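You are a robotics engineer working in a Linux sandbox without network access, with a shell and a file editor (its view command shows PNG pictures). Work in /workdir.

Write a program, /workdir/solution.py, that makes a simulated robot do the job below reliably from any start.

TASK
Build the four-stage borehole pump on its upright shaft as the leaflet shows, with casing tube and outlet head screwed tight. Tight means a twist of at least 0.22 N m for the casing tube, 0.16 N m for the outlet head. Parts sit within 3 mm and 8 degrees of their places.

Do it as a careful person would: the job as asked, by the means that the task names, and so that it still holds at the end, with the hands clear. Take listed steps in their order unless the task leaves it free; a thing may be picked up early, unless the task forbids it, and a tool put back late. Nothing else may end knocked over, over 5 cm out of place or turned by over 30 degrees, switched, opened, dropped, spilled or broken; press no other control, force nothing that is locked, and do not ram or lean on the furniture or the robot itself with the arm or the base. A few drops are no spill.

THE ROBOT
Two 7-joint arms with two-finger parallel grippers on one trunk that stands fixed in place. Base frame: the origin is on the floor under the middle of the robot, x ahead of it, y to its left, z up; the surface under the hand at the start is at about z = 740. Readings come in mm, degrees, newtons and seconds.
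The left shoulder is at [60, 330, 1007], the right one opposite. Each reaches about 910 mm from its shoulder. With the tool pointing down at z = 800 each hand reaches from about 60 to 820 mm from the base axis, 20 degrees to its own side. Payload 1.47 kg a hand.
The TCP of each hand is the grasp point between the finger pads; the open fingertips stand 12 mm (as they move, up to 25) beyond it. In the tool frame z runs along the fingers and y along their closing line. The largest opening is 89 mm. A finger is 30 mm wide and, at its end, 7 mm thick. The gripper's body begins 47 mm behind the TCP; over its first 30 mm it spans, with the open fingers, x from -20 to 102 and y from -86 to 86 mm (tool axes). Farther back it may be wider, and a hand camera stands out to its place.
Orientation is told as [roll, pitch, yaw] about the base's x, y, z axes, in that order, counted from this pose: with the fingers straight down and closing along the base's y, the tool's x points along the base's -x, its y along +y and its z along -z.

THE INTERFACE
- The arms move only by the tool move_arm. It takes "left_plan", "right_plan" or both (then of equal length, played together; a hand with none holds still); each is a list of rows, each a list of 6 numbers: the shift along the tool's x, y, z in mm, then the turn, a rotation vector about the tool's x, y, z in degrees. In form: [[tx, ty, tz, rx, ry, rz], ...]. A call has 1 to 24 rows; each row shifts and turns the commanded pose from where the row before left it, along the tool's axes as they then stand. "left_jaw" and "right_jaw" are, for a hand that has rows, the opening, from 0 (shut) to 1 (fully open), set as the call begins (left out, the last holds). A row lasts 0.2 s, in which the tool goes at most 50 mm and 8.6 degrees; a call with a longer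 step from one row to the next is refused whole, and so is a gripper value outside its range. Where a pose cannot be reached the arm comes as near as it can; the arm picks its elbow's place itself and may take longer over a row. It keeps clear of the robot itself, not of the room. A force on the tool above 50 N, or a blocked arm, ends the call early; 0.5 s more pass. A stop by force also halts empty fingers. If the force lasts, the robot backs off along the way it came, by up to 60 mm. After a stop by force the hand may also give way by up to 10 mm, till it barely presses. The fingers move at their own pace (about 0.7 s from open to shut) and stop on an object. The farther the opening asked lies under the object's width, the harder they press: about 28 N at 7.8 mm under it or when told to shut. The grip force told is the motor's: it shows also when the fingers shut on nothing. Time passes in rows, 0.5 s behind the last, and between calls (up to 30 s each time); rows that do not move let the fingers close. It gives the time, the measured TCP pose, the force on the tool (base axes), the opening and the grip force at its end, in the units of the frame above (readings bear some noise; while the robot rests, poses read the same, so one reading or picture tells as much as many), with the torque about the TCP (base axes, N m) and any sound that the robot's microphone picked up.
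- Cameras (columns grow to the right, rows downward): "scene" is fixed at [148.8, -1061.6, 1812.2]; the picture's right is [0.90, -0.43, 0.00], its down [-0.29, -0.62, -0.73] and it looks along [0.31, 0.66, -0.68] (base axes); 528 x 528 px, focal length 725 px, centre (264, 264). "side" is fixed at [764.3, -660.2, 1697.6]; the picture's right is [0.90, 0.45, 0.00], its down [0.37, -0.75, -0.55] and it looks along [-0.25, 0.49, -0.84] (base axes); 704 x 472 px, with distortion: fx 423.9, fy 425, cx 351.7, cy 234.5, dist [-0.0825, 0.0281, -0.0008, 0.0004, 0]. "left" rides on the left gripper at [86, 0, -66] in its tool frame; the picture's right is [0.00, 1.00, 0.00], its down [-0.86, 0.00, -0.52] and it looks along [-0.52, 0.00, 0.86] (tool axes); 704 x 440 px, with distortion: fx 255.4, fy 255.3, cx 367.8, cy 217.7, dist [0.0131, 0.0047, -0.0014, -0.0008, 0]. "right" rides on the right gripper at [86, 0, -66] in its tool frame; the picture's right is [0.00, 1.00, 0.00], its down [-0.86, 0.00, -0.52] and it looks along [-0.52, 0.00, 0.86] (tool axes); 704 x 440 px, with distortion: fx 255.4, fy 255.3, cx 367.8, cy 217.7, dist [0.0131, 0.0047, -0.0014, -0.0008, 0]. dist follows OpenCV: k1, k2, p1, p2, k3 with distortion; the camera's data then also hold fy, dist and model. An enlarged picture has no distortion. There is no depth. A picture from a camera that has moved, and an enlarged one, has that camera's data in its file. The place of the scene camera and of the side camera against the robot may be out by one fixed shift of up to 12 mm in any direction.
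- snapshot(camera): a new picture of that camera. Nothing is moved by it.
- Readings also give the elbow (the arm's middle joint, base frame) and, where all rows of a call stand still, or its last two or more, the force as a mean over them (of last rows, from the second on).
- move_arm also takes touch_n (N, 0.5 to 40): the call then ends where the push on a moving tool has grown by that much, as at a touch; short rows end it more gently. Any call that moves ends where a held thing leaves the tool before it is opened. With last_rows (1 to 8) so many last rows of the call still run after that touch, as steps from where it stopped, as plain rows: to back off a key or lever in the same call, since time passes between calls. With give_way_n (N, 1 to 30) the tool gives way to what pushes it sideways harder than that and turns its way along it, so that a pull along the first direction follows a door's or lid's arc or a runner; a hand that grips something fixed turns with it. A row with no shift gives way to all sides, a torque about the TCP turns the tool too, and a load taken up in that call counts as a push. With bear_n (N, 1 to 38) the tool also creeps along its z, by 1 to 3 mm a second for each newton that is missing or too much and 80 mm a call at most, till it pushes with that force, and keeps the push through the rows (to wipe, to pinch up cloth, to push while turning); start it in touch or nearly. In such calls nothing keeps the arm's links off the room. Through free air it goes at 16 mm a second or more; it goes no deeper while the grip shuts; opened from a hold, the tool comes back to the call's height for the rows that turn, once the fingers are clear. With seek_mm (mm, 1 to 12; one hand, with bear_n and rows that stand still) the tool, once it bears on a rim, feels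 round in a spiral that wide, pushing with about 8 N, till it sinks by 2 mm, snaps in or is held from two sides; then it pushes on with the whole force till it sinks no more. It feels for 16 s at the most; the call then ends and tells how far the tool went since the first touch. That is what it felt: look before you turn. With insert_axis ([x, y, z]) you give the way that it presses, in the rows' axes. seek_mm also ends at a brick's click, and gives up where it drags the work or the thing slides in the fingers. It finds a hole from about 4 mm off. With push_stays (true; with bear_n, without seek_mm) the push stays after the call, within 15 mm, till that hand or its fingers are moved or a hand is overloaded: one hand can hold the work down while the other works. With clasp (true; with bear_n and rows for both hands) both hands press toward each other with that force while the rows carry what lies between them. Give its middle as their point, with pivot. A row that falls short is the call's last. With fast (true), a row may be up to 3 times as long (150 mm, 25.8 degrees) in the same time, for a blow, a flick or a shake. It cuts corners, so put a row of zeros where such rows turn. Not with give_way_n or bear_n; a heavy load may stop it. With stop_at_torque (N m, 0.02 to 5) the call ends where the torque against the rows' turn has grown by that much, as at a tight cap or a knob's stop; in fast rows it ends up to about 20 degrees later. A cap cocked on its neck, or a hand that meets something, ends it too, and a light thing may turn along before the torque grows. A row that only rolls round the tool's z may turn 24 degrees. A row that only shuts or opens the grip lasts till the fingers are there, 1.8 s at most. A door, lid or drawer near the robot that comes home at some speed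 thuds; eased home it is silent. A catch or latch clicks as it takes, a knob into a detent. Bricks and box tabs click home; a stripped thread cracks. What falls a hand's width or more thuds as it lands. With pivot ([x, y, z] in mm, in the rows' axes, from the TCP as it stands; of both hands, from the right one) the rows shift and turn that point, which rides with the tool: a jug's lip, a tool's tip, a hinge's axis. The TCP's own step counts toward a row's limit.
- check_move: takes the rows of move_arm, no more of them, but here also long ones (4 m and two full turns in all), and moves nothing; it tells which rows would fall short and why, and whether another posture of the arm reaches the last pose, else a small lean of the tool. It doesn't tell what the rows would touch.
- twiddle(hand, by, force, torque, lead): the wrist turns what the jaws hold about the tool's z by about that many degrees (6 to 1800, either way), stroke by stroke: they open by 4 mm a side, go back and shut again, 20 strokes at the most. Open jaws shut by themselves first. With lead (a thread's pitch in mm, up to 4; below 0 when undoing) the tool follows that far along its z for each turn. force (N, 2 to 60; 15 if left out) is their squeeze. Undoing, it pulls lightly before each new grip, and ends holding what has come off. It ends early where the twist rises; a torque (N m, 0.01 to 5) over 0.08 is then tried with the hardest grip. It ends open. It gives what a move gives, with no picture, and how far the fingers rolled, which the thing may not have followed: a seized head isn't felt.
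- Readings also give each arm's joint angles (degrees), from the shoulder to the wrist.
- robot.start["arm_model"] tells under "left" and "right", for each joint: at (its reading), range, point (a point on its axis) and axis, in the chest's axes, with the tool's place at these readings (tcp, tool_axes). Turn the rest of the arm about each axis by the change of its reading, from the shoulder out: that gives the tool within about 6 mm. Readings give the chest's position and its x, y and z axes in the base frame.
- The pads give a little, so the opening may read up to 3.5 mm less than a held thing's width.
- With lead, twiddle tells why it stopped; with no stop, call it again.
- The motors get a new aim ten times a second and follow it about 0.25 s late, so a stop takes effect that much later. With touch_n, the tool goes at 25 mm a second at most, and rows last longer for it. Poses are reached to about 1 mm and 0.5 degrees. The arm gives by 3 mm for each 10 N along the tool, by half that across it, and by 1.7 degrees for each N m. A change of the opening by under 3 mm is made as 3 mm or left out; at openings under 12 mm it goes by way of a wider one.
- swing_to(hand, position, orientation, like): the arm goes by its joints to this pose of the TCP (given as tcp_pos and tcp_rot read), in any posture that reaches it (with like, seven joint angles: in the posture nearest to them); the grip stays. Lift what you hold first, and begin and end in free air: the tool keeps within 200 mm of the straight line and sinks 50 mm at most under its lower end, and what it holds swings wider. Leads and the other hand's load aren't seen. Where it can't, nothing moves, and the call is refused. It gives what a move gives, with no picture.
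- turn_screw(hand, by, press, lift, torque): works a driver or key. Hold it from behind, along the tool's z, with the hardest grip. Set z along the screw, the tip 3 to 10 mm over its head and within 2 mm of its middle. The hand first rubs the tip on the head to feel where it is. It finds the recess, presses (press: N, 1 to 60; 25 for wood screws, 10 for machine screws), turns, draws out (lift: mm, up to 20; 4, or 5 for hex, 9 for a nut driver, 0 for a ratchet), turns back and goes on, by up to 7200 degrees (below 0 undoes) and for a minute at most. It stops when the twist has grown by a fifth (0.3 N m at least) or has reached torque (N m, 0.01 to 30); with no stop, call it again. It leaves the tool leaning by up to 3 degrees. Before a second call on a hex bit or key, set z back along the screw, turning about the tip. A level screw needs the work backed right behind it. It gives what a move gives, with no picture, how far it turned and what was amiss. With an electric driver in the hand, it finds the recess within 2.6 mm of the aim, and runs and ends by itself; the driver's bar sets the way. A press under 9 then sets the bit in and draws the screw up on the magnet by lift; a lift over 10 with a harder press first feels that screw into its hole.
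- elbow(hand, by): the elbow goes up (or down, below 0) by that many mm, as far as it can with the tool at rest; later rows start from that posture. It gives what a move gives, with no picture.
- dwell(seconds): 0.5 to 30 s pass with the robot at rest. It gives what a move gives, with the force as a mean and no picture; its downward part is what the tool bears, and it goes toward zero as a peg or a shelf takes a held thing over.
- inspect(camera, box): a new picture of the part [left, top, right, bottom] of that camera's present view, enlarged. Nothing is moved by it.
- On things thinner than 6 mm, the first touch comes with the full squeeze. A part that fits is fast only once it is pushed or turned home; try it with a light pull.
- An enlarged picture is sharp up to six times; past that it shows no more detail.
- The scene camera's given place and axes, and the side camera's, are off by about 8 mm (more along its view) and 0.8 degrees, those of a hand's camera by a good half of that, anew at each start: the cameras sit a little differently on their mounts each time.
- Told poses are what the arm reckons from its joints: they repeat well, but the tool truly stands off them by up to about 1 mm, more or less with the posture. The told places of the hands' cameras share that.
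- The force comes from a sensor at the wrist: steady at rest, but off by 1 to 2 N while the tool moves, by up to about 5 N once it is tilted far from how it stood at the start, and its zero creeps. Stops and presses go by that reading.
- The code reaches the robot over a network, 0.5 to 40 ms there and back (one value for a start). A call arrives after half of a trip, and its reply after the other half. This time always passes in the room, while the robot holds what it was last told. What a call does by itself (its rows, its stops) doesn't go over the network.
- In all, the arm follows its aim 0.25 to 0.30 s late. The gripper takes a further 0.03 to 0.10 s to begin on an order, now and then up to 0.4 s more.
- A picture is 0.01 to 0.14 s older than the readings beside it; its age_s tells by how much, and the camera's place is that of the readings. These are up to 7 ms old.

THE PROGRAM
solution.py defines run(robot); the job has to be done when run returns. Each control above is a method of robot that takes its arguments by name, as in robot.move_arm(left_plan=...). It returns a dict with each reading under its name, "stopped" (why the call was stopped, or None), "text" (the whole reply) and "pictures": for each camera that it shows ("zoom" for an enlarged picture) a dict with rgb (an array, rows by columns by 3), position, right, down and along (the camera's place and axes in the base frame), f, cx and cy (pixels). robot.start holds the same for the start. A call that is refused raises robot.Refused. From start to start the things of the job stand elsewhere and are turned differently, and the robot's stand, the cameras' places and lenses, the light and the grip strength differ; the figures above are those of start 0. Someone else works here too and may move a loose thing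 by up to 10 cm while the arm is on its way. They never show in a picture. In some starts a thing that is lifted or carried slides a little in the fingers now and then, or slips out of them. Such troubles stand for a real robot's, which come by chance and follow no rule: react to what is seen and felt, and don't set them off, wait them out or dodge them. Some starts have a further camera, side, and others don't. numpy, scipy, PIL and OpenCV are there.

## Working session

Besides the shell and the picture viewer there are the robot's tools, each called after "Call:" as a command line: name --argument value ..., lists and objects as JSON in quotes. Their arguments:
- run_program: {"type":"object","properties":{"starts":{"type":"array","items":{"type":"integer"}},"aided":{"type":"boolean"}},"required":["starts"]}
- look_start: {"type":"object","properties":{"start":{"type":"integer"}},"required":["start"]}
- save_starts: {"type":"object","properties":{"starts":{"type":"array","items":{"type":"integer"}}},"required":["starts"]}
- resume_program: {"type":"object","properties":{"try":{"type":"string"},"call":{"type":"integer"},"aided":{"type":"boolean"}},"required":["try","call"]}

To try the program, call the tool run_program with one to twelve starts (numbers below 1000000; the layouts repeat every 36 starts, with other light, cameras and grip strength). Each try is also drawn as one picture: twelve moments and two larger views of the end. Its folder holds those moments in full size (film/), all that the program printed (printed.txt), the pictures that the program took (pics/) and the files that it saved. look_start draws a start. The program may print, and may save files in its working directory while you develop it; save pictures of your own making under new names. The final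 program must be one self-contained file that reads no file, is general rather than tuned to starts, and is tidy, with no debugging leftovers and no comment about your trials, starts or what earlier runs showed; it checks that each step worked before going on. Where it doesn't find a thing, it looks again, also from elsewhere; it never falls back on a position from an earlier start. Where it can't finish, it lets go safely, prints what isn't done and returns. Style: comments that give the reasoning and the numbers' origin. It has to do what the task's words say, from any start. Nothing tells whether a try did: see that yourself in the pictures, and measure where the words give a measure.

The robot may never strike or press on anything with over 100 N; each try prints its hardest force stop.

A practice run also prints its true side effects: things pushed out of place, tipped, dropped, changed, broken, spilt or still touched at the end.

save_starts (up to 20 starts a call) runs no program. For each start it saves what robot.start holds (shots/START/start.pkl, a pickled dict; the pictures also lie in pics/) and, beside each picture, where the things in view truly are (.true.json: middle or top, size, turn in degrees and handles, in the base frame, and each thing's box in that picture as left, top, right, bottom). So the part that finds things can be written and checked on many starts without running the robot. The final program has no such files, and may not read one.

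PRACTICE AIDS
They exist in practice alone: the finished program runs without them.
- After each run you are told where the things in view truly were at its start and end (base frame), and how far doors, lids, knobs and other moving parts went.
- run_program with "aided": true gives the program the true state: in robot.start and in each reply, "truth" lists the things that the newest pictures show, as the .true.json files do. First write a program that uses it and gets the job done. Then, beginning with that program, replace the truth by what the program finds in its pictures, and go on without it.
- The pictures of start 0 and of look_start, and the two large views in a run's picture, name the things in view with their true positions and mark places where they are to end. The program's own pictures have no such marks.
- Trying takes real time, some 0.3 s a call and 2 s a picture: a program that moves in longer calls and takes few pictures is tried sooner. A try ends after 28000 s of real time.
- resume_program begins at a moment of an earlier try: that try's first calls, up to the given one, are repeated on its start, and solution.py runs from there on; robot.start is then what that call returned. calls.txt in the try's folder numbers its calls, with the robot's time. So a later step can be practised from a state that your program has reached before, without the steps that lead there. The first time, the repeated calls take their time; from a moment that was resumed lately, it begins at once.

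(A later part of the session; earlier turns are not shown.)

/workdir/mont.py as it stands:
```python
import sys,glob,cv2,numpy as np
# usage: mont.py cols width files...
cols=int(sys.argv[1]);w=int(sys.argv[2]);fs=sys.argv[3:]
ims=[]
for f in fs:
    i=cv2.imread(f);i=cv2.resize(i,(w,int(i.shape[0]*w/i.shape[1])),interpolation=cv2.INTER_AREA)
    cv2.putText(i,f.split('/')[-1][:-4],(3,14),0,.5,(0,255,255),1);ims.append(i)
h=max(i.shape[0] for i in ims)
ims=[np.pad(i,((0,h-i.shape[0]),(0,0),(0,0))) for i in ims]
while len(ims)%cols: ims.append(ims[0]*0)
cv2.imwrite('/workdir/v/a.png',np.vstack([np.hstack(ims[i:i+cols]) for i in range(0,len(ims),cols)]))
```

Call:
run_program --starts '[108,110,111,113,114,117,120,123,131,132,142,143]'

```text
start 108: the program ran to its end; ended at 1023 s after 533 calls; force stops 0; side effects: none; picture: runs/077_start108/film.png
truly, at the start (base frame, mm): strainer ring middle [465.0, -4.0, 753.0], turned -54.0 degrees; thrust spacer middle [765.0, 145.0, 746.0], turned -2.0 degrees; stage cup middle [673.0, -111.0, 748.0], turned 96.0 degrees; stage impeller middle [682.0, -193.0, 750.0], turned 100.0 degrees; stage diffuser middle [410.0, -97.0, 746.0], turned 165.0 degrees; stage cup middle [636.0, 167.0, 748.0], turned -103.0 degrees; stage impeller middle [660.0, -33.0, 750.0], turned 37.0 degrees; stage diffuser middle [787.0, -406.0, 746.0], turned -4.0 degrees; stage cup middle [337.0, 139.0, 748.0], turned 57.0 degrees; stage impeller middle [500.0, -272.0, 750.0], turned 70.0 degrees; stage diffuser middle [770.0, -204.0, 746.0], turned 54.0 degrees; stage cup middle [665.0, 263.0, 748.0], turned -99.0 degrees; stage impeller middle [367.0, -234.0, 750.0], turned 150.0 degrees; stage diffuser middle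 [554.0, -164.0, 746.0], turned -37.0 degrees; bearing sleeve middle [457.0, 83.0, 745.0], turned -76.0 degrees; bearing spider middle [718.0, 349.0, 749.0], turned -159.0 degrees
truly, at the end (base frame, mm): strainer ring middle [565.0, -60.0, 775.0], turned -54.0 degrees; thrust spacer middle [565.0, -60.0, 794.0], turned -13.0 degrees; stage cup middle [565.0, -60.0, 827.0], turned 96.0 degrees; stage impeller middle [565.0, -60.0, 833.0], turned 150.0 degrees; stage diffuser middle [564.0, -60.0, 860.0], turned 174.0 degrees; stage cup middle [565.0, -60.0, 805.0], turned -123.0 degrees; stage impeller middle [565.0, -60.0, 855.0], turned 31.0 degrees; stage diffuser middle [565.0, -60.0, 816.0], turned 16.0 degrees; stage cup middle [565.0, -60.0, 871.0], turned 25.0 degrees; stage impeller middle [565.0, -60.0, 811.0], turned 91.0 degrees; stage diffuser middle [564.0, -60.0, 838.0], turned 65.0 degrees; stage cup middle [565.0, -60.0, 849.0], turned -128.0 degrees; stage impeller middle [565.0, -60.0, 877.0], turned 147.0 degrees; stage diffuser middle [564.0, -60.0, 882.0], turned -24.0 degrees; bearing sleeve middle [565.0, -60.0, 893.0], turned -98.0 degrees; bearing spider middle [564.0, -60.0, 894.0], turned 142.0 degrees
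fit the stage diffuser: it slipped out of the fingers
fit the bearing spider: it slipped out of the fingers
The pump is built; casing tube and outlet head are tight.

start 110: the program ran to its end; ended at 1322 s after 583 calls; force stops 0; side effects: none; picture: runs/077_start110/film.png
truly, at the start (base frame, mm): strainer ring middle [703.0, 2.0, 753.0], turned -7.0 degrees; thrust spacer middle [724.0, 221.0, 746.0], turned -120.0 degrees; stage cup middle [553.0, 355.0, 748.0], turned 84.0 degrees; stage impeller middle [344.0, 46.0, 750.0], turned -34.0 degrees; stage diffuser middle [397.0, -114.0, 746.0], turned 97.0 degrees; stage cup middle [360.0, 263.0, 748.0], turned 50.0 degrees; stage impeller middle [741.0, 119.0, 750.0], turned 130.0 degrees; stage diffuser middle [761.0, -216.0, 746.0], turned 152.0 degrees; stage cup middle [464.0, 147.0, 748.0], turned -35.0 degrees; stage impeller middle [697.0, -135.0, 750.0], turned -169.0 degrees; stage diffuser middle [499.0, -3.0, 746.0], turned -21.0 degrees; stage cup middle [611.0, 445.0, 748.0], turned -101.0 degrees; stage impeller middle [781.0, -27.0, 750.0], turned 53.0 degrees; stage diffuser middle [596.0, -25.0, 746.0], turned -138.0 degrees; bearing sleeve middle [638.0, 114.0, 745.0], turned -147.0 degrees; bearing spider middle [749.0, 404.0, 749.0], turned 97.0 degrees
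truly, at the end (base frame, mm): strainer ring middle [565.0, 91.0, 775.0], turned 13.0 degrees; thrust spacer middle [566.0, 90.0, 794.0], turned -141.0 degrees; stage cup middle [565.0, 90.0, 871.0], turned 56.0 degrees; stage impeller middle [565.0, 90.0, 877.0], turned -28.0 degrees; stage diffuser middle [565.0, 90.0, 881.0], turned 131.0 degrees; stage cup middle [565.0, 90.0, 805.0], turned 29.0 degrees; stage impeller middle [565.0, 90.0, 855.0], turned 151.0 degrees; stage diffuser middle [565.0, 90.0, 816.0], turned -178.0 degrees; stage cup middle [565.0, 90.0, 827.0], turned -36.0 degrees; stage impeller middle [565.0, 90.0, 833.0], turned -149.0 degrees; stage diffuser middle [565.0, 90.0, 860.0], turned -9.0 degrees; stage cup middle [565.0, 90.0, 849.0], turned -139.0 degrees; stage impeller middle [565.0, 90.0, 811.0], turned 89.0 degrees; stage diffuser middle [565.0, 89.0, 838.0], turned -137.0 degrees; bearing sleeve middle [565.0, 90.0, 893.0], turned -132.0 degrees; bearing spider middle [565.0, 90.0, 894.0], turned 83.0 degrees
The head finds no thread, so the tube is upside down
take off the casing tube: it does not come off
The pump is built; casing tube and outlet head are tight.

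start 111: the program ran to its end; ended at 796 s after 416 calls; force stops 0; side effects: none; picture: runs/077_start111/film.png
truly, at the start (base frame, mm): strainer ring middle [351.0, 223.0, 753.0], turned -139.0 degrees; thrust spacer middle [496.0, 77.0, 746.0], turned -161.0 degrees; stage cup middle [765.0, 254.0, 748.0], turned 66.0 degrees; stage impeller middle [480.0, -34.0, 750.0], turned 76.0 degrees; stage diffuser middle [529.0, -113.0, 746.0], turned 26.0 degrees; stage cup middle [534.0, 435.0, 748.0], turned 6.0 degrees; stage impeller middle [870.0, -147.0, 750.0], turned 151.0 degrees; stage diffuser middle [382.0, -206.0, 746.0], turned -86.0 degrees; stage cup middle [429.0, 107.0, 748.0], turned 34.0 degrees; stage impeller middle [320.0, 17.0, 750.0], turned 147.0 degrees; stage diffuser middle [596.0, -3.0, 746.0], turned -131.0 degrees; stage cup middle [641.0, 245.0, 748.0], turned -52.0 degrees; stage impeller middle [401.0, 1.0, 750.0], turned 52.0 degrees; stage diffuser middle [817.0, -257.0, 746.0], turned 136.0 degrees; bearing sleeve middle [737.0, 155.0, 745.0], turned -37.0 degrees; bearing spider middle [667.0, 104.0, 749.0], turned -68.0 degrees
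truly, at the end (base frame, mm): strainer ring middle [565.0, 91.0, 775.0], turned -159.0 degrees; thrust spacer middle [565.0, 90.0, 794.0], turned 179.0 degrees; stage cup middle [566.0, 90.0, 805.0], turned 65.0 degrees; stage impeller middle [565.0, 90.0, 833.0], turned 89.0 degrees; stage diffuser middle [566.0, 90.0, 838.0], turned 35.0 degrees; stage cup middle [565.0, 89.0, 871.0], turned 5.0 degrees; stage impeller middle [565.0, 90.0, 811.0], turned -150.0 degrees; stage diffuser middle [565.0, 89.0, 860.0], turned -46.0 degrees; stage cup middle [565.0, 90.0, 849.0], turned 24.0 degrees; stage impeller middle [565.0, 90.0, 877.0], turned 90.0 degrees; stage diffuser middle [565.0, 90.0, 882.0], turned -133.0 degrees; stage cup middle [565.0, 90.0, 827.0], turned -83.0 degrees; stage impeller middle [565.0, 90.0, 855.0], turned 31.0 degrees; stage diffuser middle [565.0, 89.0, 816.0], turned 156.0 degrees; bearing sleeve middle [565.0, 90.0, 893.0], turned -39.0 degrees; bearing spider middle [565.0, 90.0, 894.0], turned -30.0 degrees
The pump is built; casing tube and outlet head are tight.

start 113: the program ran to its end; ended at 809 s after 426 calls; force stops 0; side effects: none; picture: runs/077_start113/film.png
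truly, at the start (base frame, mm): strainer ring middle [685.0, 22.0, 753.0], turned -135.0 degrees; thrust spacer middle [485.0, 95.0, 746.0], turned -67.0 degrees; stage cup middle [651.0, 202.0, 748.0], turned -91.0 degrees; stage impeller middle [445.0, 148.0, 750.0], turned 14.0 degrees; stage diffuser middle [872.0, -261.0, 746.0], turned 178.0 degrees; stage cup middle [351.0, -19.0, 748.0], turned 121.0 degrees; stage impeller middle [461.0, 11.0, 750.0], turned 114.0 degrees; stage diffuser middle [737.0, -214.0, 746.0], turned -120.0 degrees; stage cup middle [682.0, 110.0, 748.0], turned 4.0 degrees; stage impeller middle [550.0, -49.0, 750.0], turned -153.0 degrees; stage diffuser middle [665.0, -69.0, 746.0], turned -101.0 degrees; stage cup middle [838.0, 336.0, 748.0], turned -172.0 degrees; stage impeller middle [375.0, 106.0, 750.0], turned 0.0 degrees; stage diffuser middle [435.0, -176.0, 746.0], turned -88.0 degrees; bearing sleeve middle [736.0, 310.0, 745.0], turned -156.0 degrees; bearing spider middle [469.0, 353.0, 749.0], turned -178.0 degrees
truly, at the end (base frame, mm): strainer ring middle [565.0, 41.0, 775.0], turned -125.0 degrees; thrust spacer middle [565.0, 41.0, 794.0], turned -66.0 degrees; stage cup middle [565.0, 40.0, 827.0], turned -101.0 degrees; stage impeller middle [565.0, 40.0, 833.0], turned 30.0 degrees; stage diffuser middle [565.0, 40.0, 838.0], turned -132.0 degrees; stage cup middle [564.0, 40.0, 871.0], turned 172.0 degrees; stage impeller middle [565.0, 40.0, 877.0], turned 150.0 degrees; stage diffuser middle [565.0, 40.0, 860.0], turned -110.0 degrees; stage cup middle [565.0, 40.0, 849.0], turned 4.0 degrees; stage impeller middle [565.0, 40.0, 811.0], turned -150.0 degrees; stage diffuser middle [565.0, 40.0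, 816.0], turned -91.0 degrees; stage cup middle [565.0, 40.0, 805.0], turned 148.0 degrees; stage impeller middle [565.0, 40.0, 855.0], turned -30.0 degrees; stage diffuser middle [564.0, 40.0, 882.0], turned -78.0 degrees; bearing sleeve middle [565.0, 40.0, 893.0], turned -176.0 degrees; bearing spider middle [565.0, 40.0, 894.0], turned 163.0 degrees
The pump is built; casing tube and outlet head are tight.

start 114: the program ran to its end; ended at 1585 s after 686 calls; force stops 0; side effects: none; picture: runs/077_start114/film.png
truly, at the start (base frame, mm): strainer ring middle [646.0, 156.0, 753.0], turned 6.0 degrees; thrust spacer middle [470.0, -176.0, 746.0], turned 81.0 degrees; stage cup middle [668.0, 13.0, 748.0], turned 115.0 degrees; stage impeller middle [511.0, 132.0, 750.0], turned -152.0 degrees; stage diffuser middle [580.0, -295.0, 746.0], turned 27.0 degrees; stage cup middle [765.0, -135.0, 748.0], turned -17.0 degrees; stage impeller middle [760.0, -22.0, 750.0], turned -29.0 degrees; stage diffuser middle [782.0, -390.0, 746.0], turned -103.0 degrees; stage cup middle [462.0, 230.0, 748.0], turned 15.0 degrees; stage impeller middle [547.0, -161.0, 750.0], turned 162.0 degrees; stage diffuser middle [370.0, -182.0, 746.0], turned 152.0 degrees; stage cup middle [748.0, 299.0, 748.0], turned -57.0 degrees; stage impeller middle [447.0, -224.0, 750.0], turned 88.0 degrees; stage diffuser middle [688.0, -251.0, 746.0], turned -122.0 degrees; bearing sleeve middle [714.0, 104.0, 745.0], turned 19.0 degrees; bearing spider middle [623.0, 279.0, 749.0], turned -61.0 degrees
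truly, at the end (base frame, mm): strainer ring middle [565.0, -59.0, 775.0], turned -14.0 degrees; thrust spacer middle [565.0, -60.0, 794.0], turned 60.0 degrees; stage cup middle [565.0, -60.0, 871.0], turned 123.0 degrees; stage impeller middle [565.0, -60.0, 877.0], turned 150.0 degrees; stage diffuser middle [565.0, -60.0, 838.0], turned 60.0 degrees; stage cup middle [565.0, -59.0, 805.0], turned 2.0 degrees; stage impeller middle [565.0, -60.0, 811.0], turned 29.0 degrees; stage diffuser middle [565.0, -60.0, 816.0], turned -83.0 degrees; stage cup middle [565.0, -60.0, 827.0], turned 5.0 degrees; stage impeller middle [565.0, -60.0, 833.0], turned 151.0 degrees; stage diffuser middle [564.0, -60.0, 882.0], turned -177.0 degrees; stage cup middle [565.0, -60.0, 849.0], turned -94.0 degrees; stage impeller middle [565.0, -60.0, 855.0], turned 90.0 degrees; stage diffuser middle [565.0, -60.0, 860.0], turned -96.0 degrees; bearing sleeve middle [565.0, -60.0, 893.0], turned 14.0 degrees; bearing spider middle [564.0, -60.0, 894.0], turned -27.0 degrees
fit the stage cup: it is not where it was
fit the stage impeller: it does not sit right in the fingers
The head finds no thread, so the tube is upside down
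take off the casing tube: it does not come off
take off the casing tube: it does not come off
The pump is built; casing tube and outlet head are tight.

start 117: the program ran to its end; ended at 1197 s after 510 calls; force stops 0; side effects: none; picture: runs/077_start117/film.png
truly, at the start (base frame, mm): strainer ring middle [589.0, 345.0, 753.0], turned -94.0 degrees; thrust spacer middle [790.0, 166.0, 746.0], turned 65.0 degrees; stage cup middle [403.0, -28.0, 748.0], turned 146.0 degrees; stage impeller middle [628.0, 23.0, 750.0], turned -78.0 degrees; stage diffuser middle [370.0, -334.0, 746.0], turned 130.0 degrees; stage cup middle [742.0, -130.0, 748.0], turned -97.0 degrees; stage impeller middle [795.0, -359.0, 750.0], turned -18.0 degrees; stage diffuser middle [507.0, -424.0, 746.0], turned 176.0 degrees; stage cup middle [679.0, 376.0, 748.0], turned 59.0 degrees; stage impeller middle [539.0, -151.0, 750.0], turned 87.0 degrees; stage diffuser middle [573.0, -228.0, 746.0], turned 1.0 degrees; stage cup middle [603.0, 205.0, 748.0], turned -66.0 degrees; stage impeller middle [652.0, -376.0, 750.0], turned -47.0 degrees; stage diffuser middle [747.0, -5.0, 746.0], turned -36.0 degrees; bearing sleeve middle [680.0, -140.0, 745.0], turned 111.0 degrees; bearing spider middle [656.0, 99.0, 749.0], turned -23.0 degrees
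truly, at the end (base frame, mm): strainer ring middle [566.0, -60.0, 775.0], turned -135.0 degrees; thrust spacer middle [565.0, -60.0, 794.0], turned 34.0 degrees; stage cup middle [565.0, -60.0, 871.0], turned 167.0 degrees; stage impeller middle [565.0, -60.0, 855.0], turned -89.0 degrees; stage diffuser middle [565.0, -60.0, 860.0], turned 131.0 degrees; stage cup middle [565.0, -60.0, 827.0], turned -117.0 degrees; stage impeller middle [565.0, -60.0, 811.0], turned 30.0 degrees; stage diffuser middle [565.0, -60.0, 882.0], turned -103.0 degrees; stage cup middle [565.0, -60.0, 849.0], turned 10.0 degrees; stage impeller middle [565.0, -60.0, 833.0], turned 90.0 degrees; stage diffuser middle [565.0, -60.0, 838.0], turned 11.0 degrees; stage cup middle [565.0, -60.0, 805.0], turned -96.0 degrees; stage impeller middle [565.0, -60.0, 877.0], turned -30.0 degrees; stage diffuser middle [565.0, -60.0, 816.0], turned -56.0 degrees; bearing sleeve middle [565.0, -60.0, 893.0], turned 114.0 degrees; bearing spider middle [565.0, -60.0, 894.0], turned -22.0 degrees
The head finds no thread, so the tube is upside down
The pump is built; casing tube and outlet head are tight.

start 120: the program ran to its end; ended at 1255 s after 533 calls; force stops 0; side effects: none; picture: runs/077_start120/film.png
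truly, at the start (base frame, mm): strainer ring middle [772.0, 382.0, 753.0], turned 140.0 degrees; thrust spacer middle [526.0, -158.0, 746.0], turned 102.0 degrees; stage cup middle [544.0, 420.0, 748.0], turned -180.0 degrees; stage impeller middle [585.0, 128.0, 750.0], turned 128.0 degrees; stage diffuser middle [815.0, -114.0, 746.0], turned -2.0 degrees; stage cup middle [638.0, -49.0, 748.0], turned -118.0 degrees; stage impeller middle [718.0, 68.0, 750.0], turned -88.0 degrees; stage diffuser middle [463.0, -259.0, 746.0], turned 130.0 degrees; stage cup middle [690.0, 284.0, 748.0], turned -166.0 degrees; stage impeller middle [471.0, -49.0, 750.0], turned -111.0 degrees; stage diffuser middle [798.0, -30.0, 746.0], turned -21.0 degrees; stage cup middle [464.0, 279.0, 748.0], turned -94.0 degrees; stage impeller middle [546.0, -217.0, 750.0], turned -154.0 degrees; stage diffuser middle [726.0, -197.0, 746.0], turned 81.0 degrees; bearing sleeve middle [618.0, 198.0, 745.0], turned -56.0 degrees; bearing spider middle [451.0, 103.0, 749.0], turned -75.0 degrees
truly, at the end (base frame, mm): strainer ring middle [615.0, 39.0, 775.0], turned 130.0 degrees; thrust spacer middle [615.0, 39.0, 794.0], turned 113.0 degrees; stage cup middle [615.0, 40.0, 871.0], turned 134.0 degrees; stage impeller middle [615.0, 40.0, 855.0], turned 90.0 degrees; stage diffuser middle [615.0, 40.0, 838.0], turned 9.0 degrees; stage cup middle [615.0, 40.0, 827.0], turned -119.0 degrees; stage impeller middle [615.0, 40.0, 833.0], turned -91.0 degrees; stage diffuser middle [615.0, 40.0, 860.0], turned 164.0 degrees; stage cup middle [615.0, 40.0, 849.0], turned 176.0 degrees; stage impeller middle [615.0, 40.0, 877.0], turned -93.0 degrees; stage diffuser middle [615.0,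 40.0, 816.0], turned 8.0 degrees; stage cup middle [615.0, 40.0, 805.0], turned -113.0 degrees; stage impeller middle [615.0, 40.0, 811.0], turned -89.0 degrees; stage diffuser middle [615.0, 40.0, 882.0], turned -157.0 degrees; bearing sleeve middle [615.0, 40.0, 893.0], turned -56.0 degrees; bearing spider middle [615.0, 40.0, 894.0], turned -7.0 degrees
The head finds no thread, so the tube is upside down
The pump is built; casing tube and outlet head are tight.

start 123: the program ran to its end; ended at 1240 s after 517 calls; force stops 0; side effects: none; picture: runs/077_start123/film.png
truly, at the start (base frame, mm): strainer ring middle [763.0, -9.0, 753.0], turned 35.0 degrees; thrust spacer middle [502.0, -243.0, 746.0], turned 31.0 degrees; stage cup middle [510.0, 153.0, 748.0], turned -168.0 degrees; stage impeller middle [388.0, 19.0, 750.0], turned -33.0 degrees; stage diffuser middle [756.0, -104.0, 746.0], turned -153.0 degrees; stage cup middle [442.0, -94.0, 748.0], turned -25.0 degrees; stage impeller middle [741.0, -225.0, 750.0], turned -120.0 degrees; stage diffuser middle [640.0, -247.0, 746.0], turned 125.0 degrees; stage cup middle [696.0, 109.0, 748.0], turned -160.0 degrees; stage impeller middle [323.0, -212.0, 750.0], turned -22.0 degrees; stage diffuser middle [532.0, -509.0, 746.0], turned 97.0 degrees; stage cup middle [556.0, 229.0, 748.0], turned 94.0 degrees; stage impeller middle [402.0, -321.0, 750.0], turned 45.0 degrees; stage diffuser middle [572.0, -383.0, 746.0], turned 69.0 degrees; bearing sleeve middle [787.0, 154.0, 745.0], turned -168.0 degrees; bearing spider middle [598.0, 43.0, 749.0], turned 55.0 degrees
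truly, at the end (base frame, mm): strainer ring middle [566.0, -110.0, 775.0], turned 36.0 degrees; thrust spacer middle [565.0, -111.0, 794.0], turned 40.0 degrees; stage cup middle [565.0, -110.0, 849.0], turned 176.0 degrees; stage impeller middle [565.0, -110.0, 877.0], turned -87.0 degrees; stage diffuser middle [565.0, -110.0, 816.0], turned -143.0 degrees; stage cup middle [565.0, -110.0, 871.0], turned -12.0 degrees; stage impeller middle [565.0, -110.0, 833.0], turned -89.0 degrees; stage diffuser middle [565.0, -110.0, 838.0], turned 147.0 degrees; stage cup middle [565.0, -110.0, 805.0], turned -180.0 degrees; stage impeller middle [565.0, -110.0, 855.0], turned 33.0 degrees; stage diffuser middle [565.0, -110.0, 882.0], turned 131.0 degrees; stage cup middle [565.0, -110.0, 827.0], turned 65.0 degrees; stage impeller middle [565.0, -110.0, 811.0], turned 90.0 degrees; stage diffuser middle [565.0, -110.0, 860.0], turned 103.0 degrees; bearing sleeve middle [565.0, -110.0, 893.0], turned 165.0 degrees; bearing spider middle [565.0, -110.0, 894.0], turned 62.0 degrees
The head finds no thread, so the tube is upside down
The pump is built; casing tube and outlet head are tight.

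start 131: the program ran to its end; ended at 1413 s after 611 calls; force stops 0; side effects: none; picture: runs/077_start131/film.png
truly, at the start (base frame, mm): strainer ring middle [753.0, 47.0, 753.0], turned -143.0 degrees; thrust spacer middle [842.0, 112.0, 746.0], turned -178.0 degrees; stage cup middle [734.0, -64.0, 748.0], turned -146.0 degrees; stage impeller middle [622.0, -140.0, 750.0], turned -17.0 degrees; stage diffuser middle [594.0, -329.0, 746.0], turned 24.0 degrees; stage cup middle [649.0, 388.0, 748.0], turned 68.0 degrees; stage impeller middle [905.0, -272.0, 750.0], turned -92.0 degrees; stage diffuser middle [449.0, -288.0, 746.0], turned -106.0 degrees; stage cup middle [568.0, 337.0, 748.0], turned 94.0 degrees; stage impeller middle [555.0, -230.0, 750.0], turned 43.0 degrees; stage diffuser middle [521.0, -46.0, 746.0], turned 72.0 degrees; stage cup middle [559.0, 135.0, 748.0], turned -30.0 degrees; stage impeller middle [762.0, -208.0, 750.0], turned 56.0 degrees; stage diffuser middle [741.0, -295.0, 746.0], turned 103.0 degrees; bearing sleeve middle [522.0, 237.0, 745.0], turned 58.0 degrees; bearing spider middle [378.0, 166.0, 749.0], turned 9.0 degrees
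truly, at the end (base frame, mm): strainer ring middle [615.0, -10.0, 775.0], turned -123.0 degrees; thrust spacer middle [615.0, -10.0, 794.0], turned 152.0 degrees; stage cup middle [615.0, -10.0, 805.0], turned -126.0 degrees; stage impeller middle [615.0, -10.0, 833.0], turned -29.0 degrees; stage diffuser middle [615.0, -10.0, 860.0], turned 57.0 degrees; stage cup middle [615.0, -10.0, 849.0], turned 40.0 degrees; stage impeller middle [615.0, -10.0, 877.0], turned -89.0 degrees; stage diffuser middle [615.0, -10.0, 816.0], turned -85.0 degrees; stage cup middle [615.0, -10.0, 871.0], turned 78.0 degrees; stage impeller middle [615.0, -10.0, 811.0], turned 90.0 degrees; stage diffuser middle [615.0, -10.0, 881.0], turned 71.0 degrees; stage cup middle [615.0, -10.0, 827.0], turned -39.0 degrees; stage impeller middle [615.0, -10.0, 855.0], turned 91.0 degrees; stage diffuser middle [615.0, -10.0, 838.0], turned 134.0 degrees; bearing sleeve middle [615.0, -11.0, 893.0], turned 28.0 degrees; bearing spider middle [615.0, -10.0, 894.0], turned -1.0 degrees
fit the bearing spider: it slipped out of the fingers
The head finds no thread, so the tube is upside down
fit the casing tube: it slipped out of the fingers
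fit the casing tube: it slipped out of the fingers
The pump is built; casing tube and outlet head are tight.

start 132: the program ran to its end; ended at 872 s after 457 calls; force stops 0; side effects: none; picture: runs/077_start132/film.png
truly, at the start (base frame, mm): strainer ring middle [677.0, 9.0, 753.0], turned -175.0 degrees; thrust spacer middle [658.0, -173.0, 746.0], turned 106.0 degrees; stage cup middle [450.0, -66.0, 748.0], turned 129.0 degrees; stage impeller middle [755.0, -247.0, 750.0], turned 175.0 degrees; stage diffuser middle [482.0, -348.0, 746.0], turned -19.0 degrees; stage cup middle [575.0, 248.0, 748.0], turned 178.0 degrees; stage impeller middle [574.0, -459.0, 750.0], turned 130.0 degrees; stage diffuser middle [847.0, -343.0, 746.0], turned 103.0 degrees; stage cup middle [570.0, 27.0, 748.0], turned 133.0 degrees; stage impeller middle [711.0, -180.0, 750.0], turned -72.0 degrees; stage diffuser middle [688.0, -84.0, 746.0], turned 32.0 degrees; stage cup middle [542.0, 133.0, 748.0], turned -119.0 degrees; stage impeller middle [414.0, -232.0, 750.0], turned -36.0 degrees; stage diffuser middle [436.0, -516.0, 746.0], turned -177.0 degrees; bearing sleeve middle [477.0, 24.0, 745.0], turned 71.0 degrees; bearing spider middle [761.0, 41.0, 749.0], turned 0.0 degrees
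truly, at the end (base frame, mm): strainer ring middle [566.0, -110.0, 775.0], turned 175.0 degrees; thrust spacer middle [565.0, -110.0, 794.0], turned 116.0 degrees; stage cup middle [565.0, -110.0, 871.0], turned 127.0 degrees; stage impeller middle [565.0, -110.0, 811.0], turned -151.0 degrees; stage diffuser middle [565.0, -111.0, 838.0], turned -10.0 degrees; stage cup middle [565.0, -110.0, 805.0], turned 179.0 degrees; stage impeller middle [565.0, -110.0, 877.0], turned -152.0 degrees; stage diffuser middle [565.0, -110.0, 816.0], turned 143.0 degrees; stage cup middle [565.0, -111.0, 849.0], turned 133.0 degrees; stage impeller middle [565.0, -110.0, 833.0], turned -91.0 degrees; stage diffuser middle [565.0, -110.0, 860.0], turned 31.0 degrees; stage cup middle [565.0, -110.0, 827.0], turned -138.0 degrees; stage impeller middle [565.0, -110.0, 855.0], turned -30.0 degrees; stage diffuser middle [564.0, -110.0, 881.0], turned -170.0 degrees; bearing sleeve middle [565.0, -110.0, 893.0], turned 75.0 degrees; bearing spider middle [564.0, -110.0, 894.0], turned -4.0 degrees
fit the bearing spider: it is not where it was
The pump is built; casing tube and outlet head are tight.

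start 142: the program ran to its end; ended at 1372 s after 586 calls; force stops 0; side effects: none; picture: runs/077_start142/film.png
truly, at the start (base frame, mm): strainer ring middle [667.0, 279.0, 753.0], turned -9.0 degrees; thrust spacer middle [781.0, 123.0, 746.0], turned 36.0 degrees; stage cup middle [419.0, 117.0, 748.0], turned -162.0 degrees; stage impeller middle [666.0, 78.0, 750.0], turned -108.0 degrees; stage diffuser middle [712.0, -140.0, 746.0], turned 84.0 degrees; stage cup middle [521.0, 295.0, 748.0], turned 106.0 degrees; stage impeller middle [398.0, -242.0, 750.0], turned -74.0 degrees; stage diffuser middle [754.0, -267.0, 746.0], turned -18.0 degrees; stage cup middle [525.0, 75.0, 748.0], turned 125.0 degrees; stage impeller middle [461.0, -308.0, 750.0], turned -80.0 degrees; stage diffuser middle [567.0, -293.0, 746.0], turned 82.0 degrees; stage cup middle [787.0, 40.0, 748.0], turned 75.0 degrees; stage impeller middle [733.0, -384.0, 750.0], turned 148.0 degrees; stage diffuser middle [430.0, -114.0, 746.0], turned 105.0 degrees; bearing sleeve middle [679.0, -212.0, 745.0], turned -171.0 degrees; bearing spider middle [827.0, 288.0, 749.0], turned 171.0 degrees
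truly, at the end (base frame, mm): strainer ring middle [616.0, -60.0, 775.0], turned -38.0 degrees; thrust spacer middle [616.0, -60.0, 794.0], turned 5.0 degrees; stage cup middle [615.0, -60.0, 871.0], turned -145.0 degrees; stage impeller middle [615.0, -60.0, 833.0], turned -148.0 degrees; stage diffuser middle [615.0, -60.0, 860.0], turned 125.0 degrees; stage cup middle [615.0, -60.0, 805.0], turned 96.0 degrees; stage impeller middle [615.0, -60.0, 877.0], turned -31.0 degrees; stage diffuser middle [615.0, -60.0, 838.0], turned 6.0 degrees; stage cup middle [615.0, -60.0, 849.0], turned 125.0 degrees; stage impeller middle [615.0, -60.0, 811.0], turned -30.0 degrees; stage diffuser middle [615.0, -60.0, 816.0], turned 112.0 degrees; stage cup middle [615.0, -60.0, 827.0], turned 47.0 degrees; stage impeller middle [615.0, -60.0, 855.0], turned -145.0 degrees; stage diffuser middle [615.0, -60.0, 882.0], turned -127.0 degrees; bearing sleeve middle [615.0, -60.0, 893.0], turned -113.0 degrees; bearing spider middle [615.0, -60.0, 894.0], turned -97.0 degrees
The head finds no thread, so the tube is upside down
fit the casing tube: it slipped out of the fingers
fit the casing tube: the left hand finds no clear way
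The pump is built; casing tube and outlet head are tight.

start 143: the program ran to its end; ended at 987 s after 507 calls; force stops 0; side effects: none; picture: runs/077_start143/film.png
truly, at the start (base frame, mm): strainer ring middle [645.0, 242.0, 753.0], turned -177.0 degrees; thrust spacer middle [517.0, -49.0, 746.0], turned 117.0 degrees; stage cup middle [462.0, 160.0, 748.0], turned -164.0 degrees; stage impeller middle [441.0, -14.0, 750.0], turned 75.0 degrees; stage diffuser middle [471.0, -151.0, 746.0], turned -136.0 degrees; stage cup middle [454.0, 81.0, 748.0], turned -94.0 degrees; stage impeller middle [778.0, -60.0, 750.0], turned 164.0 degrees; stage diffuser middle [714.0, -364.0, 746.0], turned -132.0 degrees; stage cup middle [426.0, 287.0, 748.0], turned 128.0 degrees; stage impeller middle [706.0, -18.0, 750.0], turned 121.0 degrees; stage diffuser middle [511.0, -411.0, 746.0], turned -172.0 degrees; stage cup middle [682.0, 133.0, 748.0], turned -3.0 degrees; stage impeller middle [695.0, -166.0, 750.0], turned -125.0 degrees; stage diffuser middle [783.0, 23.0, 746.0], turned 2.0 degrees; bearing sleeve middle [819.0, 168.0, 745.0], turned -143.0 degrees; bearing spider middle [588.0, 119.0, 749.0], turned 127.0 degrees
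truly, at the end (base frame, mm): strainer ring middle [615.0, -10.0, 775.0], turned -167.0 degrees; thrust spacer middle [615.0, -10.0, 794.0], turned 116.0 degrees; stage cup middle [616.0, -10.0, 849.0], turned 166.0 degrees; stage impeller middle [615.0, -10.0, 855.0], turned 91.0 degrees; stage diffuser middle [615.0, -11.0, 860.0], turned -105.0 degrees; stage cup middle [615.0, -11.0, 871.0], turned -113.0 degrees; stage impeller middle [615.0, -10.0, 877.0], turned 151.0 degrees; stage diffuser middle [615.0, -10.0, 838.0], turned -102.0 degrees; stage cup middle [616.0, -10.0, 827.0], turned 99.0 degrees; stage impeller middle [615.0, -10.0, 833.0], turned 150.0 degrees; stage diffuser middle [615.0, -11.0, 882.0], turned -161.0 degrees; stage cup middle [616.0, -10.0, 805.0], turned -24.0 degrees; stage impeller middle [615.0, -10.0, 811.0], turned -90.0 degrees; stage diffuser middle [615.0, -10.0, 816.0], turned -18.0 degrees; bearing sleeve middle [614.0, -10.0, 893.0], turned -170.0 degrees; bearing spider middle [614.0, -10.0, 894.0], turned 128.0 degrees
fit the stage impeller: it is not where it was
The pump is built; casing tube and outlet head are tight.
```

```bash
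cd /workdir; fs=""; for d in runs/077_*; do f=$(ls $d/pics/*zoom.png | sort -t/ -k4 -n | tail -1); cp $f /tmp/$(basename $d).png; fs="$fs /tmp/$(basename $d).png"; done; python mont.py 4 400 $fs; cp v/a.png v/b.png; fs=""; for d in runs/077_*; do cp $d/film/11_*.png /tmp/e$(basename $d).png;  fs="$fs /tmp/e$(basename $d).png"; done; python mont.py 4 450 $fs; for s in 110 114; do echo == $s; grep -n twiddle runs/077_start$s/calls.txt | cut -c1-260; done; head -5 runs/077_start110/calls.txt | cut -c1-300
```

```text
== 110
413:413 684.6 s twiddle
414:414 711.5 s twiddle
446:446 828.4 s twiddle
447:447 877.6 s twiddle
489:489 977.0 s twiddle
552:552 1171.8 s twiddle
553:553 1199.2 s twiddle
577:577 1281.0 s twiddle
578:578 1316.8 s twiddle
== 114
473:473 786.7 s twiddle
474:474 829.3 s twiddle
502:502 926.5 s twiddle
503:503 987.5 s twiddle
504:504 1032.6 s twiddle
548:548 1140.4 s twiddle
592:592 1245.7 s twiddle
656:656 1423.2 s twiddle
657:657 1466.0 s twiddle
680:680 1544.5 s twiddle
681:681 1579.9 s twiddle
1 0.8 s move_arm
2 1.6 s move_arm
3 5.0 s swing_to
4 8.9 s swing_to
5 9.0 s inspect
```

View /workdir/v/b.png

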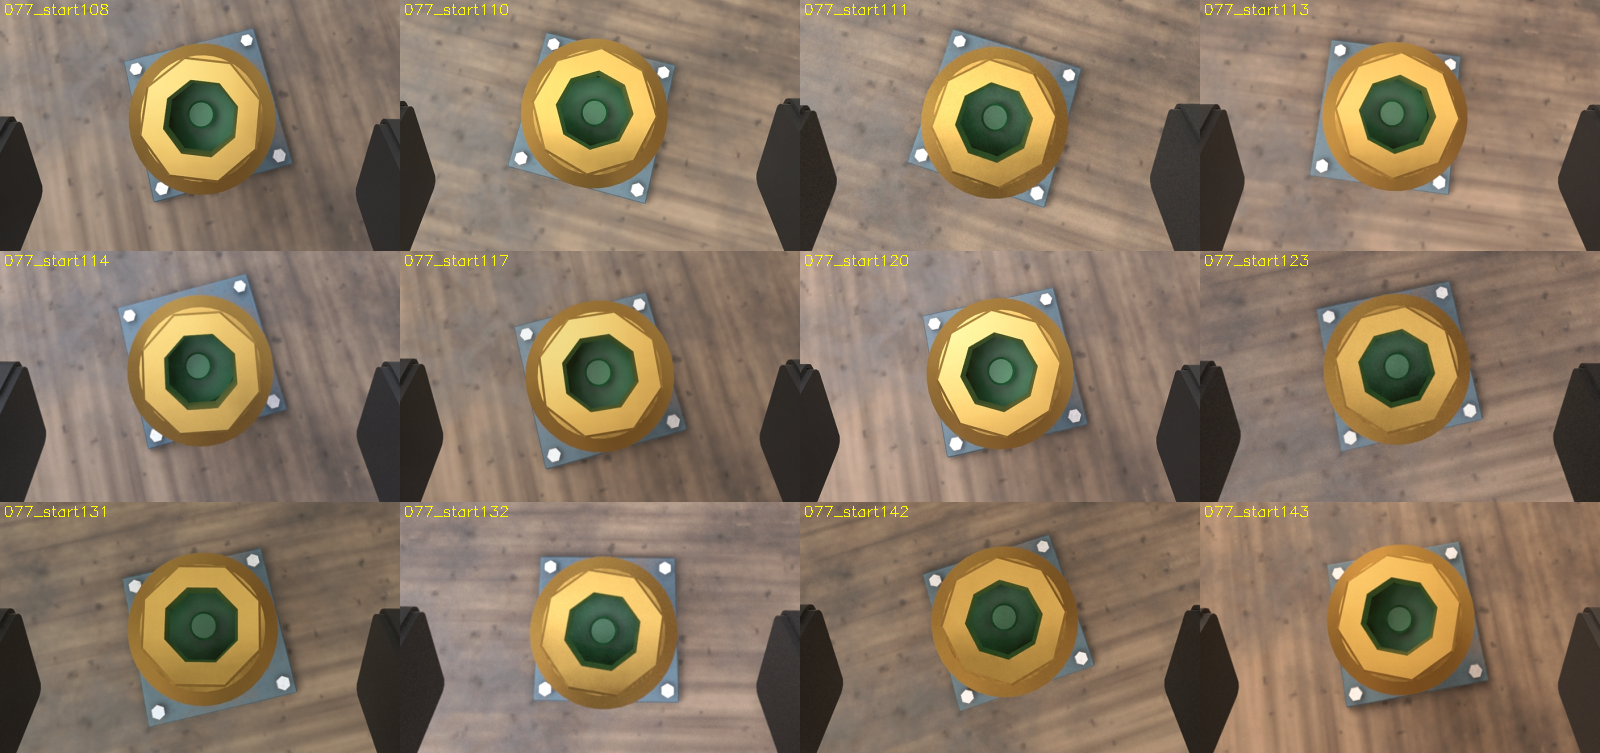

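View /workdir/v/a.png

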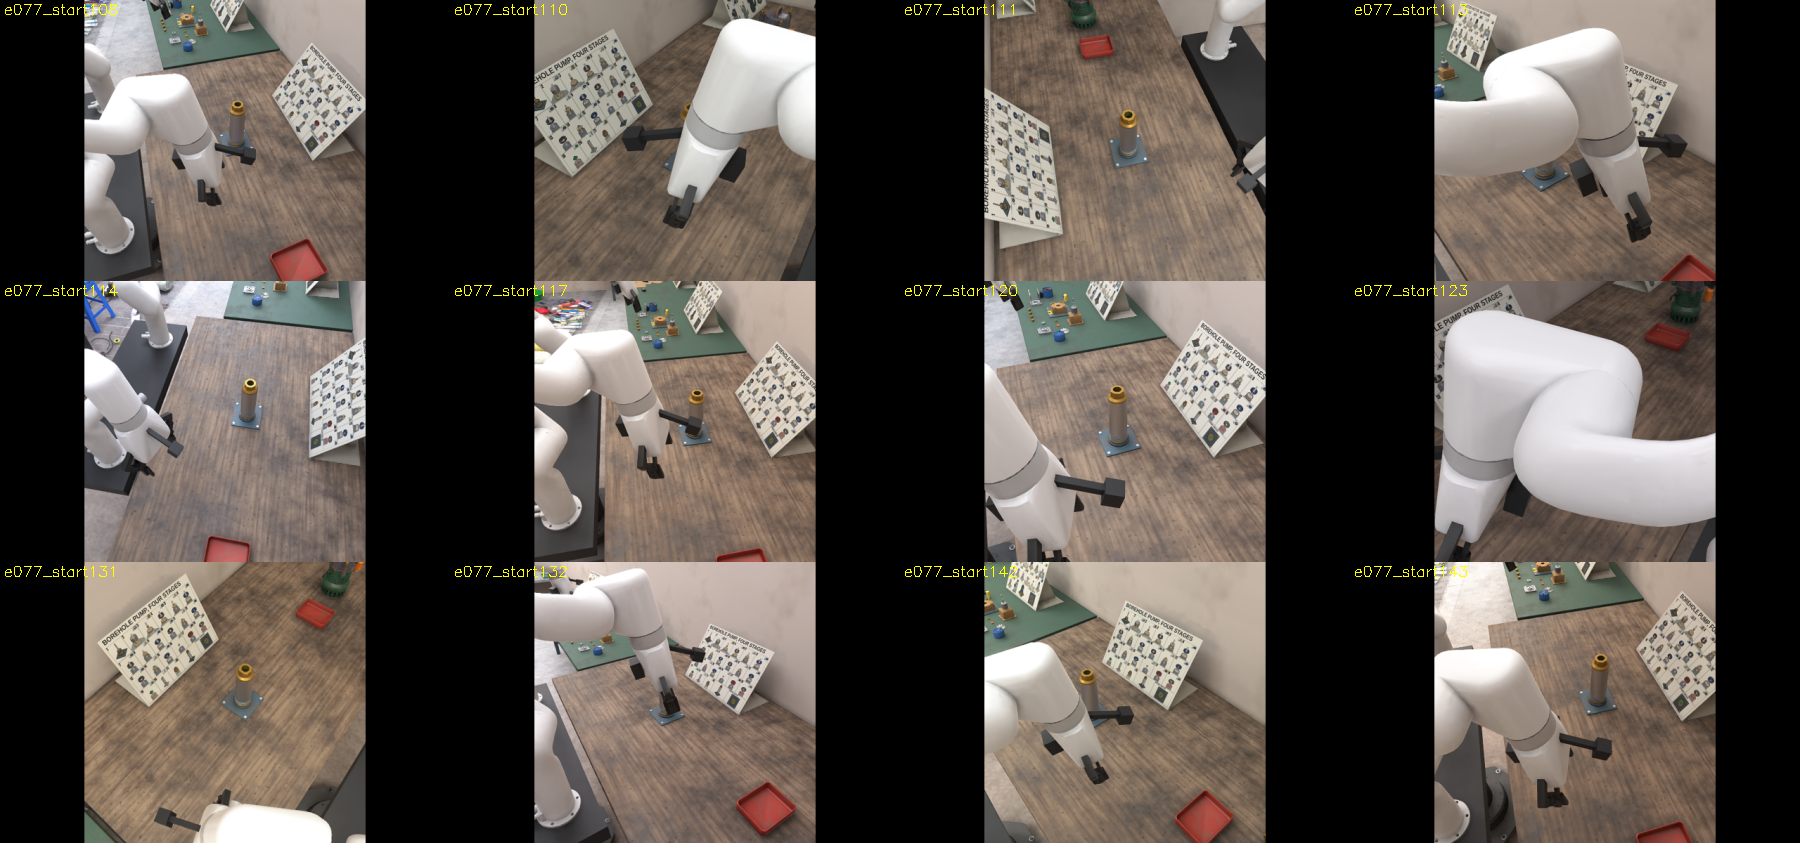

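```bash
cd /workdir; sed -n 500,522p runs/077_start114/calls.txt; echo; sed -n 546,562p runs/077_start114/calls.txt; echo; sed -n 590,606p runs/077_start114/calls.txt; echo; sed -n 444,464p runs/077_start110/calls.txt; ls src; cat mkdev.sh; cat mkfinal.py; ls runs/072_start94 runs/073_start94 runs/074_start94; tail -40 runs/074_start94/solution.py
```

```text
500 872.0 s move_arm
501 874.9 s move_arm
502 926.5 s twiddle
503 987.5 s twiddle
504 1032.6 s twiddle
505 1033.5 s move_arm
506 1034.4 s move_arm
507 1039.0 s swing_to
508 1041.4 s swing_to
509 1042.1 s move_arm
510 1045.4 s move_arm
511 1046.8 s move_arm
512 1047.8 s move_arm
513 1048.9 s move_arm
514 1049.9 s move_arm
515 1050.7 s move_arm
516 1051.6 s move_arm
517 1052.5 s move_arm
518 1054.8 s swing_to
519 1056.0 s swing_to
520 1056.0 s inspect
521 1058.7 s swing_to
522 1058.7 s inspect

546 1096.0 s swing_to
547 1099.7 s move_arm
548 1140.4 s twiddle
549 1141.3 s move_arm
550 1142.2 s move_arm
551 1145.4 s swing_to
552 1148.6 s swing_to
553 1150.6 s move_arm
554 1153.9 s move_arm
555 1155.3 s move_arm
556 1156.2 s move_arm
557 1157.4 s move_arm
558 1158.3 s move_arm
559 1159.8 s move_arm
560 1160.7 s move_arm
561 1161.6 s move_arm
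562 1164.3 s swing_to

590 1205.1 s swing_to
591 1208.8 s move_arm
592 1245.7 s twiddle
593 1246.7 s move_arm
594 1247.6 s move_arm
595 1248.8 s move_arm
596 1251.6 s swing_to
597 1252.3 s move_arm
598 1253.0 s move_arm
599 1256.3 s move_arm
600 1257.9 s move_arm
601 1259.0 s move_arm
602 1265.0 s move_arm
603 1265.9 s move_arm
604 1267.1 s move_arm
605 1269.5 s move_arm
606 1278.8 s move_arm

444 761.8 s swing_to
445 764.8 s move_arm
446 828.4 s twiddle
447 877.6 s twiddle
448 878.8 s move_arm
449 879.7 s move_arm
450 882.4 s swing_to
451 883.2 s move_arm
452 886.6 s move_arm
453 888.1 s move_arm
454 889.0 s move_arm
455 890.2 s move_arm
456 891.2 s move_arm
457 892.2 s move_arm
458 893.1 s move_arm
459 893.9 s move_arm
460 894.9 s move_arm
461 897.9 s swing_to
462 897.9 s inspect
463 900.6 s swing_to
464 900.7 s inspect
10_basics.py
12_parts.py
15_view.py
17_fit.py
18_find.py
20_chain.py
25_room.py
30_hand.py
40_bench.py
50_parts.py
55_stack.py
#!/bin/bash
# development solution: a frozen copy of the modules and the dev helpers
cd /workdir
{ cat src/[1-8]*.py; sed -n '3,$p' dev.py | sed '1i import glob'; [ -n "$1" ] && cat "$1"; } > solution.py
python -m py_compile solution.py
"""Builds the final, self-contained solution.py from src."""
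import glob,re,sys,ast
text=''.join(open(f).read() for f in sorted(glob.glob('/workdir/src/[1-8]*.py')))
text=re.sub(r'# dev\{.*?# \}dev\n','',text,flags=re.S)
out=[]
for l in text.split('\n'):
    if l.rstrip().endswith('# dev') or re.match(r'\s*(for t in [\w.]+: )?note(_move)?\(',l): continue
    out.append(l)
text='\n'.join(out)
text=text.replace("except self.robot.Refused as why:\n                continue","except self.robot.Refused:\n                continue")
text=text.replace("except Setback as why:\n                continue","except Setback:\n                continue")
text=text.replace("    builder = Builder(robot)\n    finish(builder)\n\n\ndef finish(builder):\n","    builder = Builder(robot)\n")
text=re.sub(r'\n{4,}','\n\n\n',text)
text=re.sub(r'\n\n\n(# The shaft is a hexagon)',r'\n\n\1',text)
assert 'note(' not in text and 'dev' not in re.findall(r'\w+',text)
ast.parse(text)
open(sys.argv[1] if len(sys.argv)>1 else '/workdir/solution.py','w').write(text)
print(len(text.split('\n')),'lines; longest',max(map(len,text.split('\n'))))
runs/072_start94:
calls.txt
film
film.png
printed.txt
solution.py

runs/073_start94:
calls.txt
film
film.png
log.txt
pics
printed.txt
solution.py

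runs/074_start94:
calls.txt
film
film.png
log.txt
pics
printed.txt
solution.py
        if n>18 and not b.loose: d['bench']['stack'][18]=(TUBE,51.6-4.3)
        for t in d['bench']['things']:
            h=t.pop('heading');t['axis']=UP.copy() if h is None else level(h)
    b.bench=Bench(b.hands);b.bench.__dict__.update(d['bench']);b.bench.things=[Thing(**{k:v for k,v in t.items() if k!='bad'}) for t in d['bench']['things']]
    return b
def resumed(robot,path):
    b=restore(robot,path)
    st=robot.start
    if 'right_tcp_pos' not in st: st=robot.dwell(seconds=0.5)
    for h in b.hands: h.read(st);h.aim=h.tcp,h.tool
    return b

def which(robot):
    return min(range(20),key=lambda n:np.linalg.norm(np.array(Fake(n).start['right_tcp_pos'])-robot.start['right_tcp_pos']))

def dropping(seed,p,kinds=None):
    """fault injection: now and then a carried part is let go half way"""
    rng=np.random.default_rng(seed);orig=Hand.rows
    def rows(s,rows,opening=None,**o):
        if s.grip and not o and opening is None and len(rows)>=2 and any(map(any,rows)) and rng.random()<(p if kinds is None else kinds.get(s.grip.kind,p)):
            k=int(rng.integers(1,len(rows)));orig(s,rows[:k]);g=s.grip
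            note('INJECT',g.kind.name,s.bottom())
            s.grip=None;s.aim=s.tcp,s.tool
            orig(s,STILL,min(g.width+14,88));s.grip=g;orig(s,STILL,0.)
            return
        orig(s,rows,opening,**o)
    Hand.rows=rows

def show(h,w):
    print(w,np.round(h.tcp,1),np.round(h.force,1),np.round(h.torque,2),h.opening,(h.stopped or '')[:140])
def run(robot):
    print(robot.start['text'])
    b=resumed(robot,'/workdir/runs/071_start94/ck_19fi*.pkl');bench=b.bench;robot=b.hands[0].robot
    hand=min(b.hands,key=lambda h:h.opening)
    hand.rest();show(hand,'stopped')
    hand.close_up(bench.axis+190*UP,40)
    for i in range(6):
        s=turn(8*UP)
        hand.line(bench.axis+s@(hand.aim[0]-bench.axis),s@hand.aim[1]);hand.rest();show(hand,'turn')
    hand.line(hand.aim[0]+50*UP,touch_n=12);hand.rest();show(hand,'lift')
```

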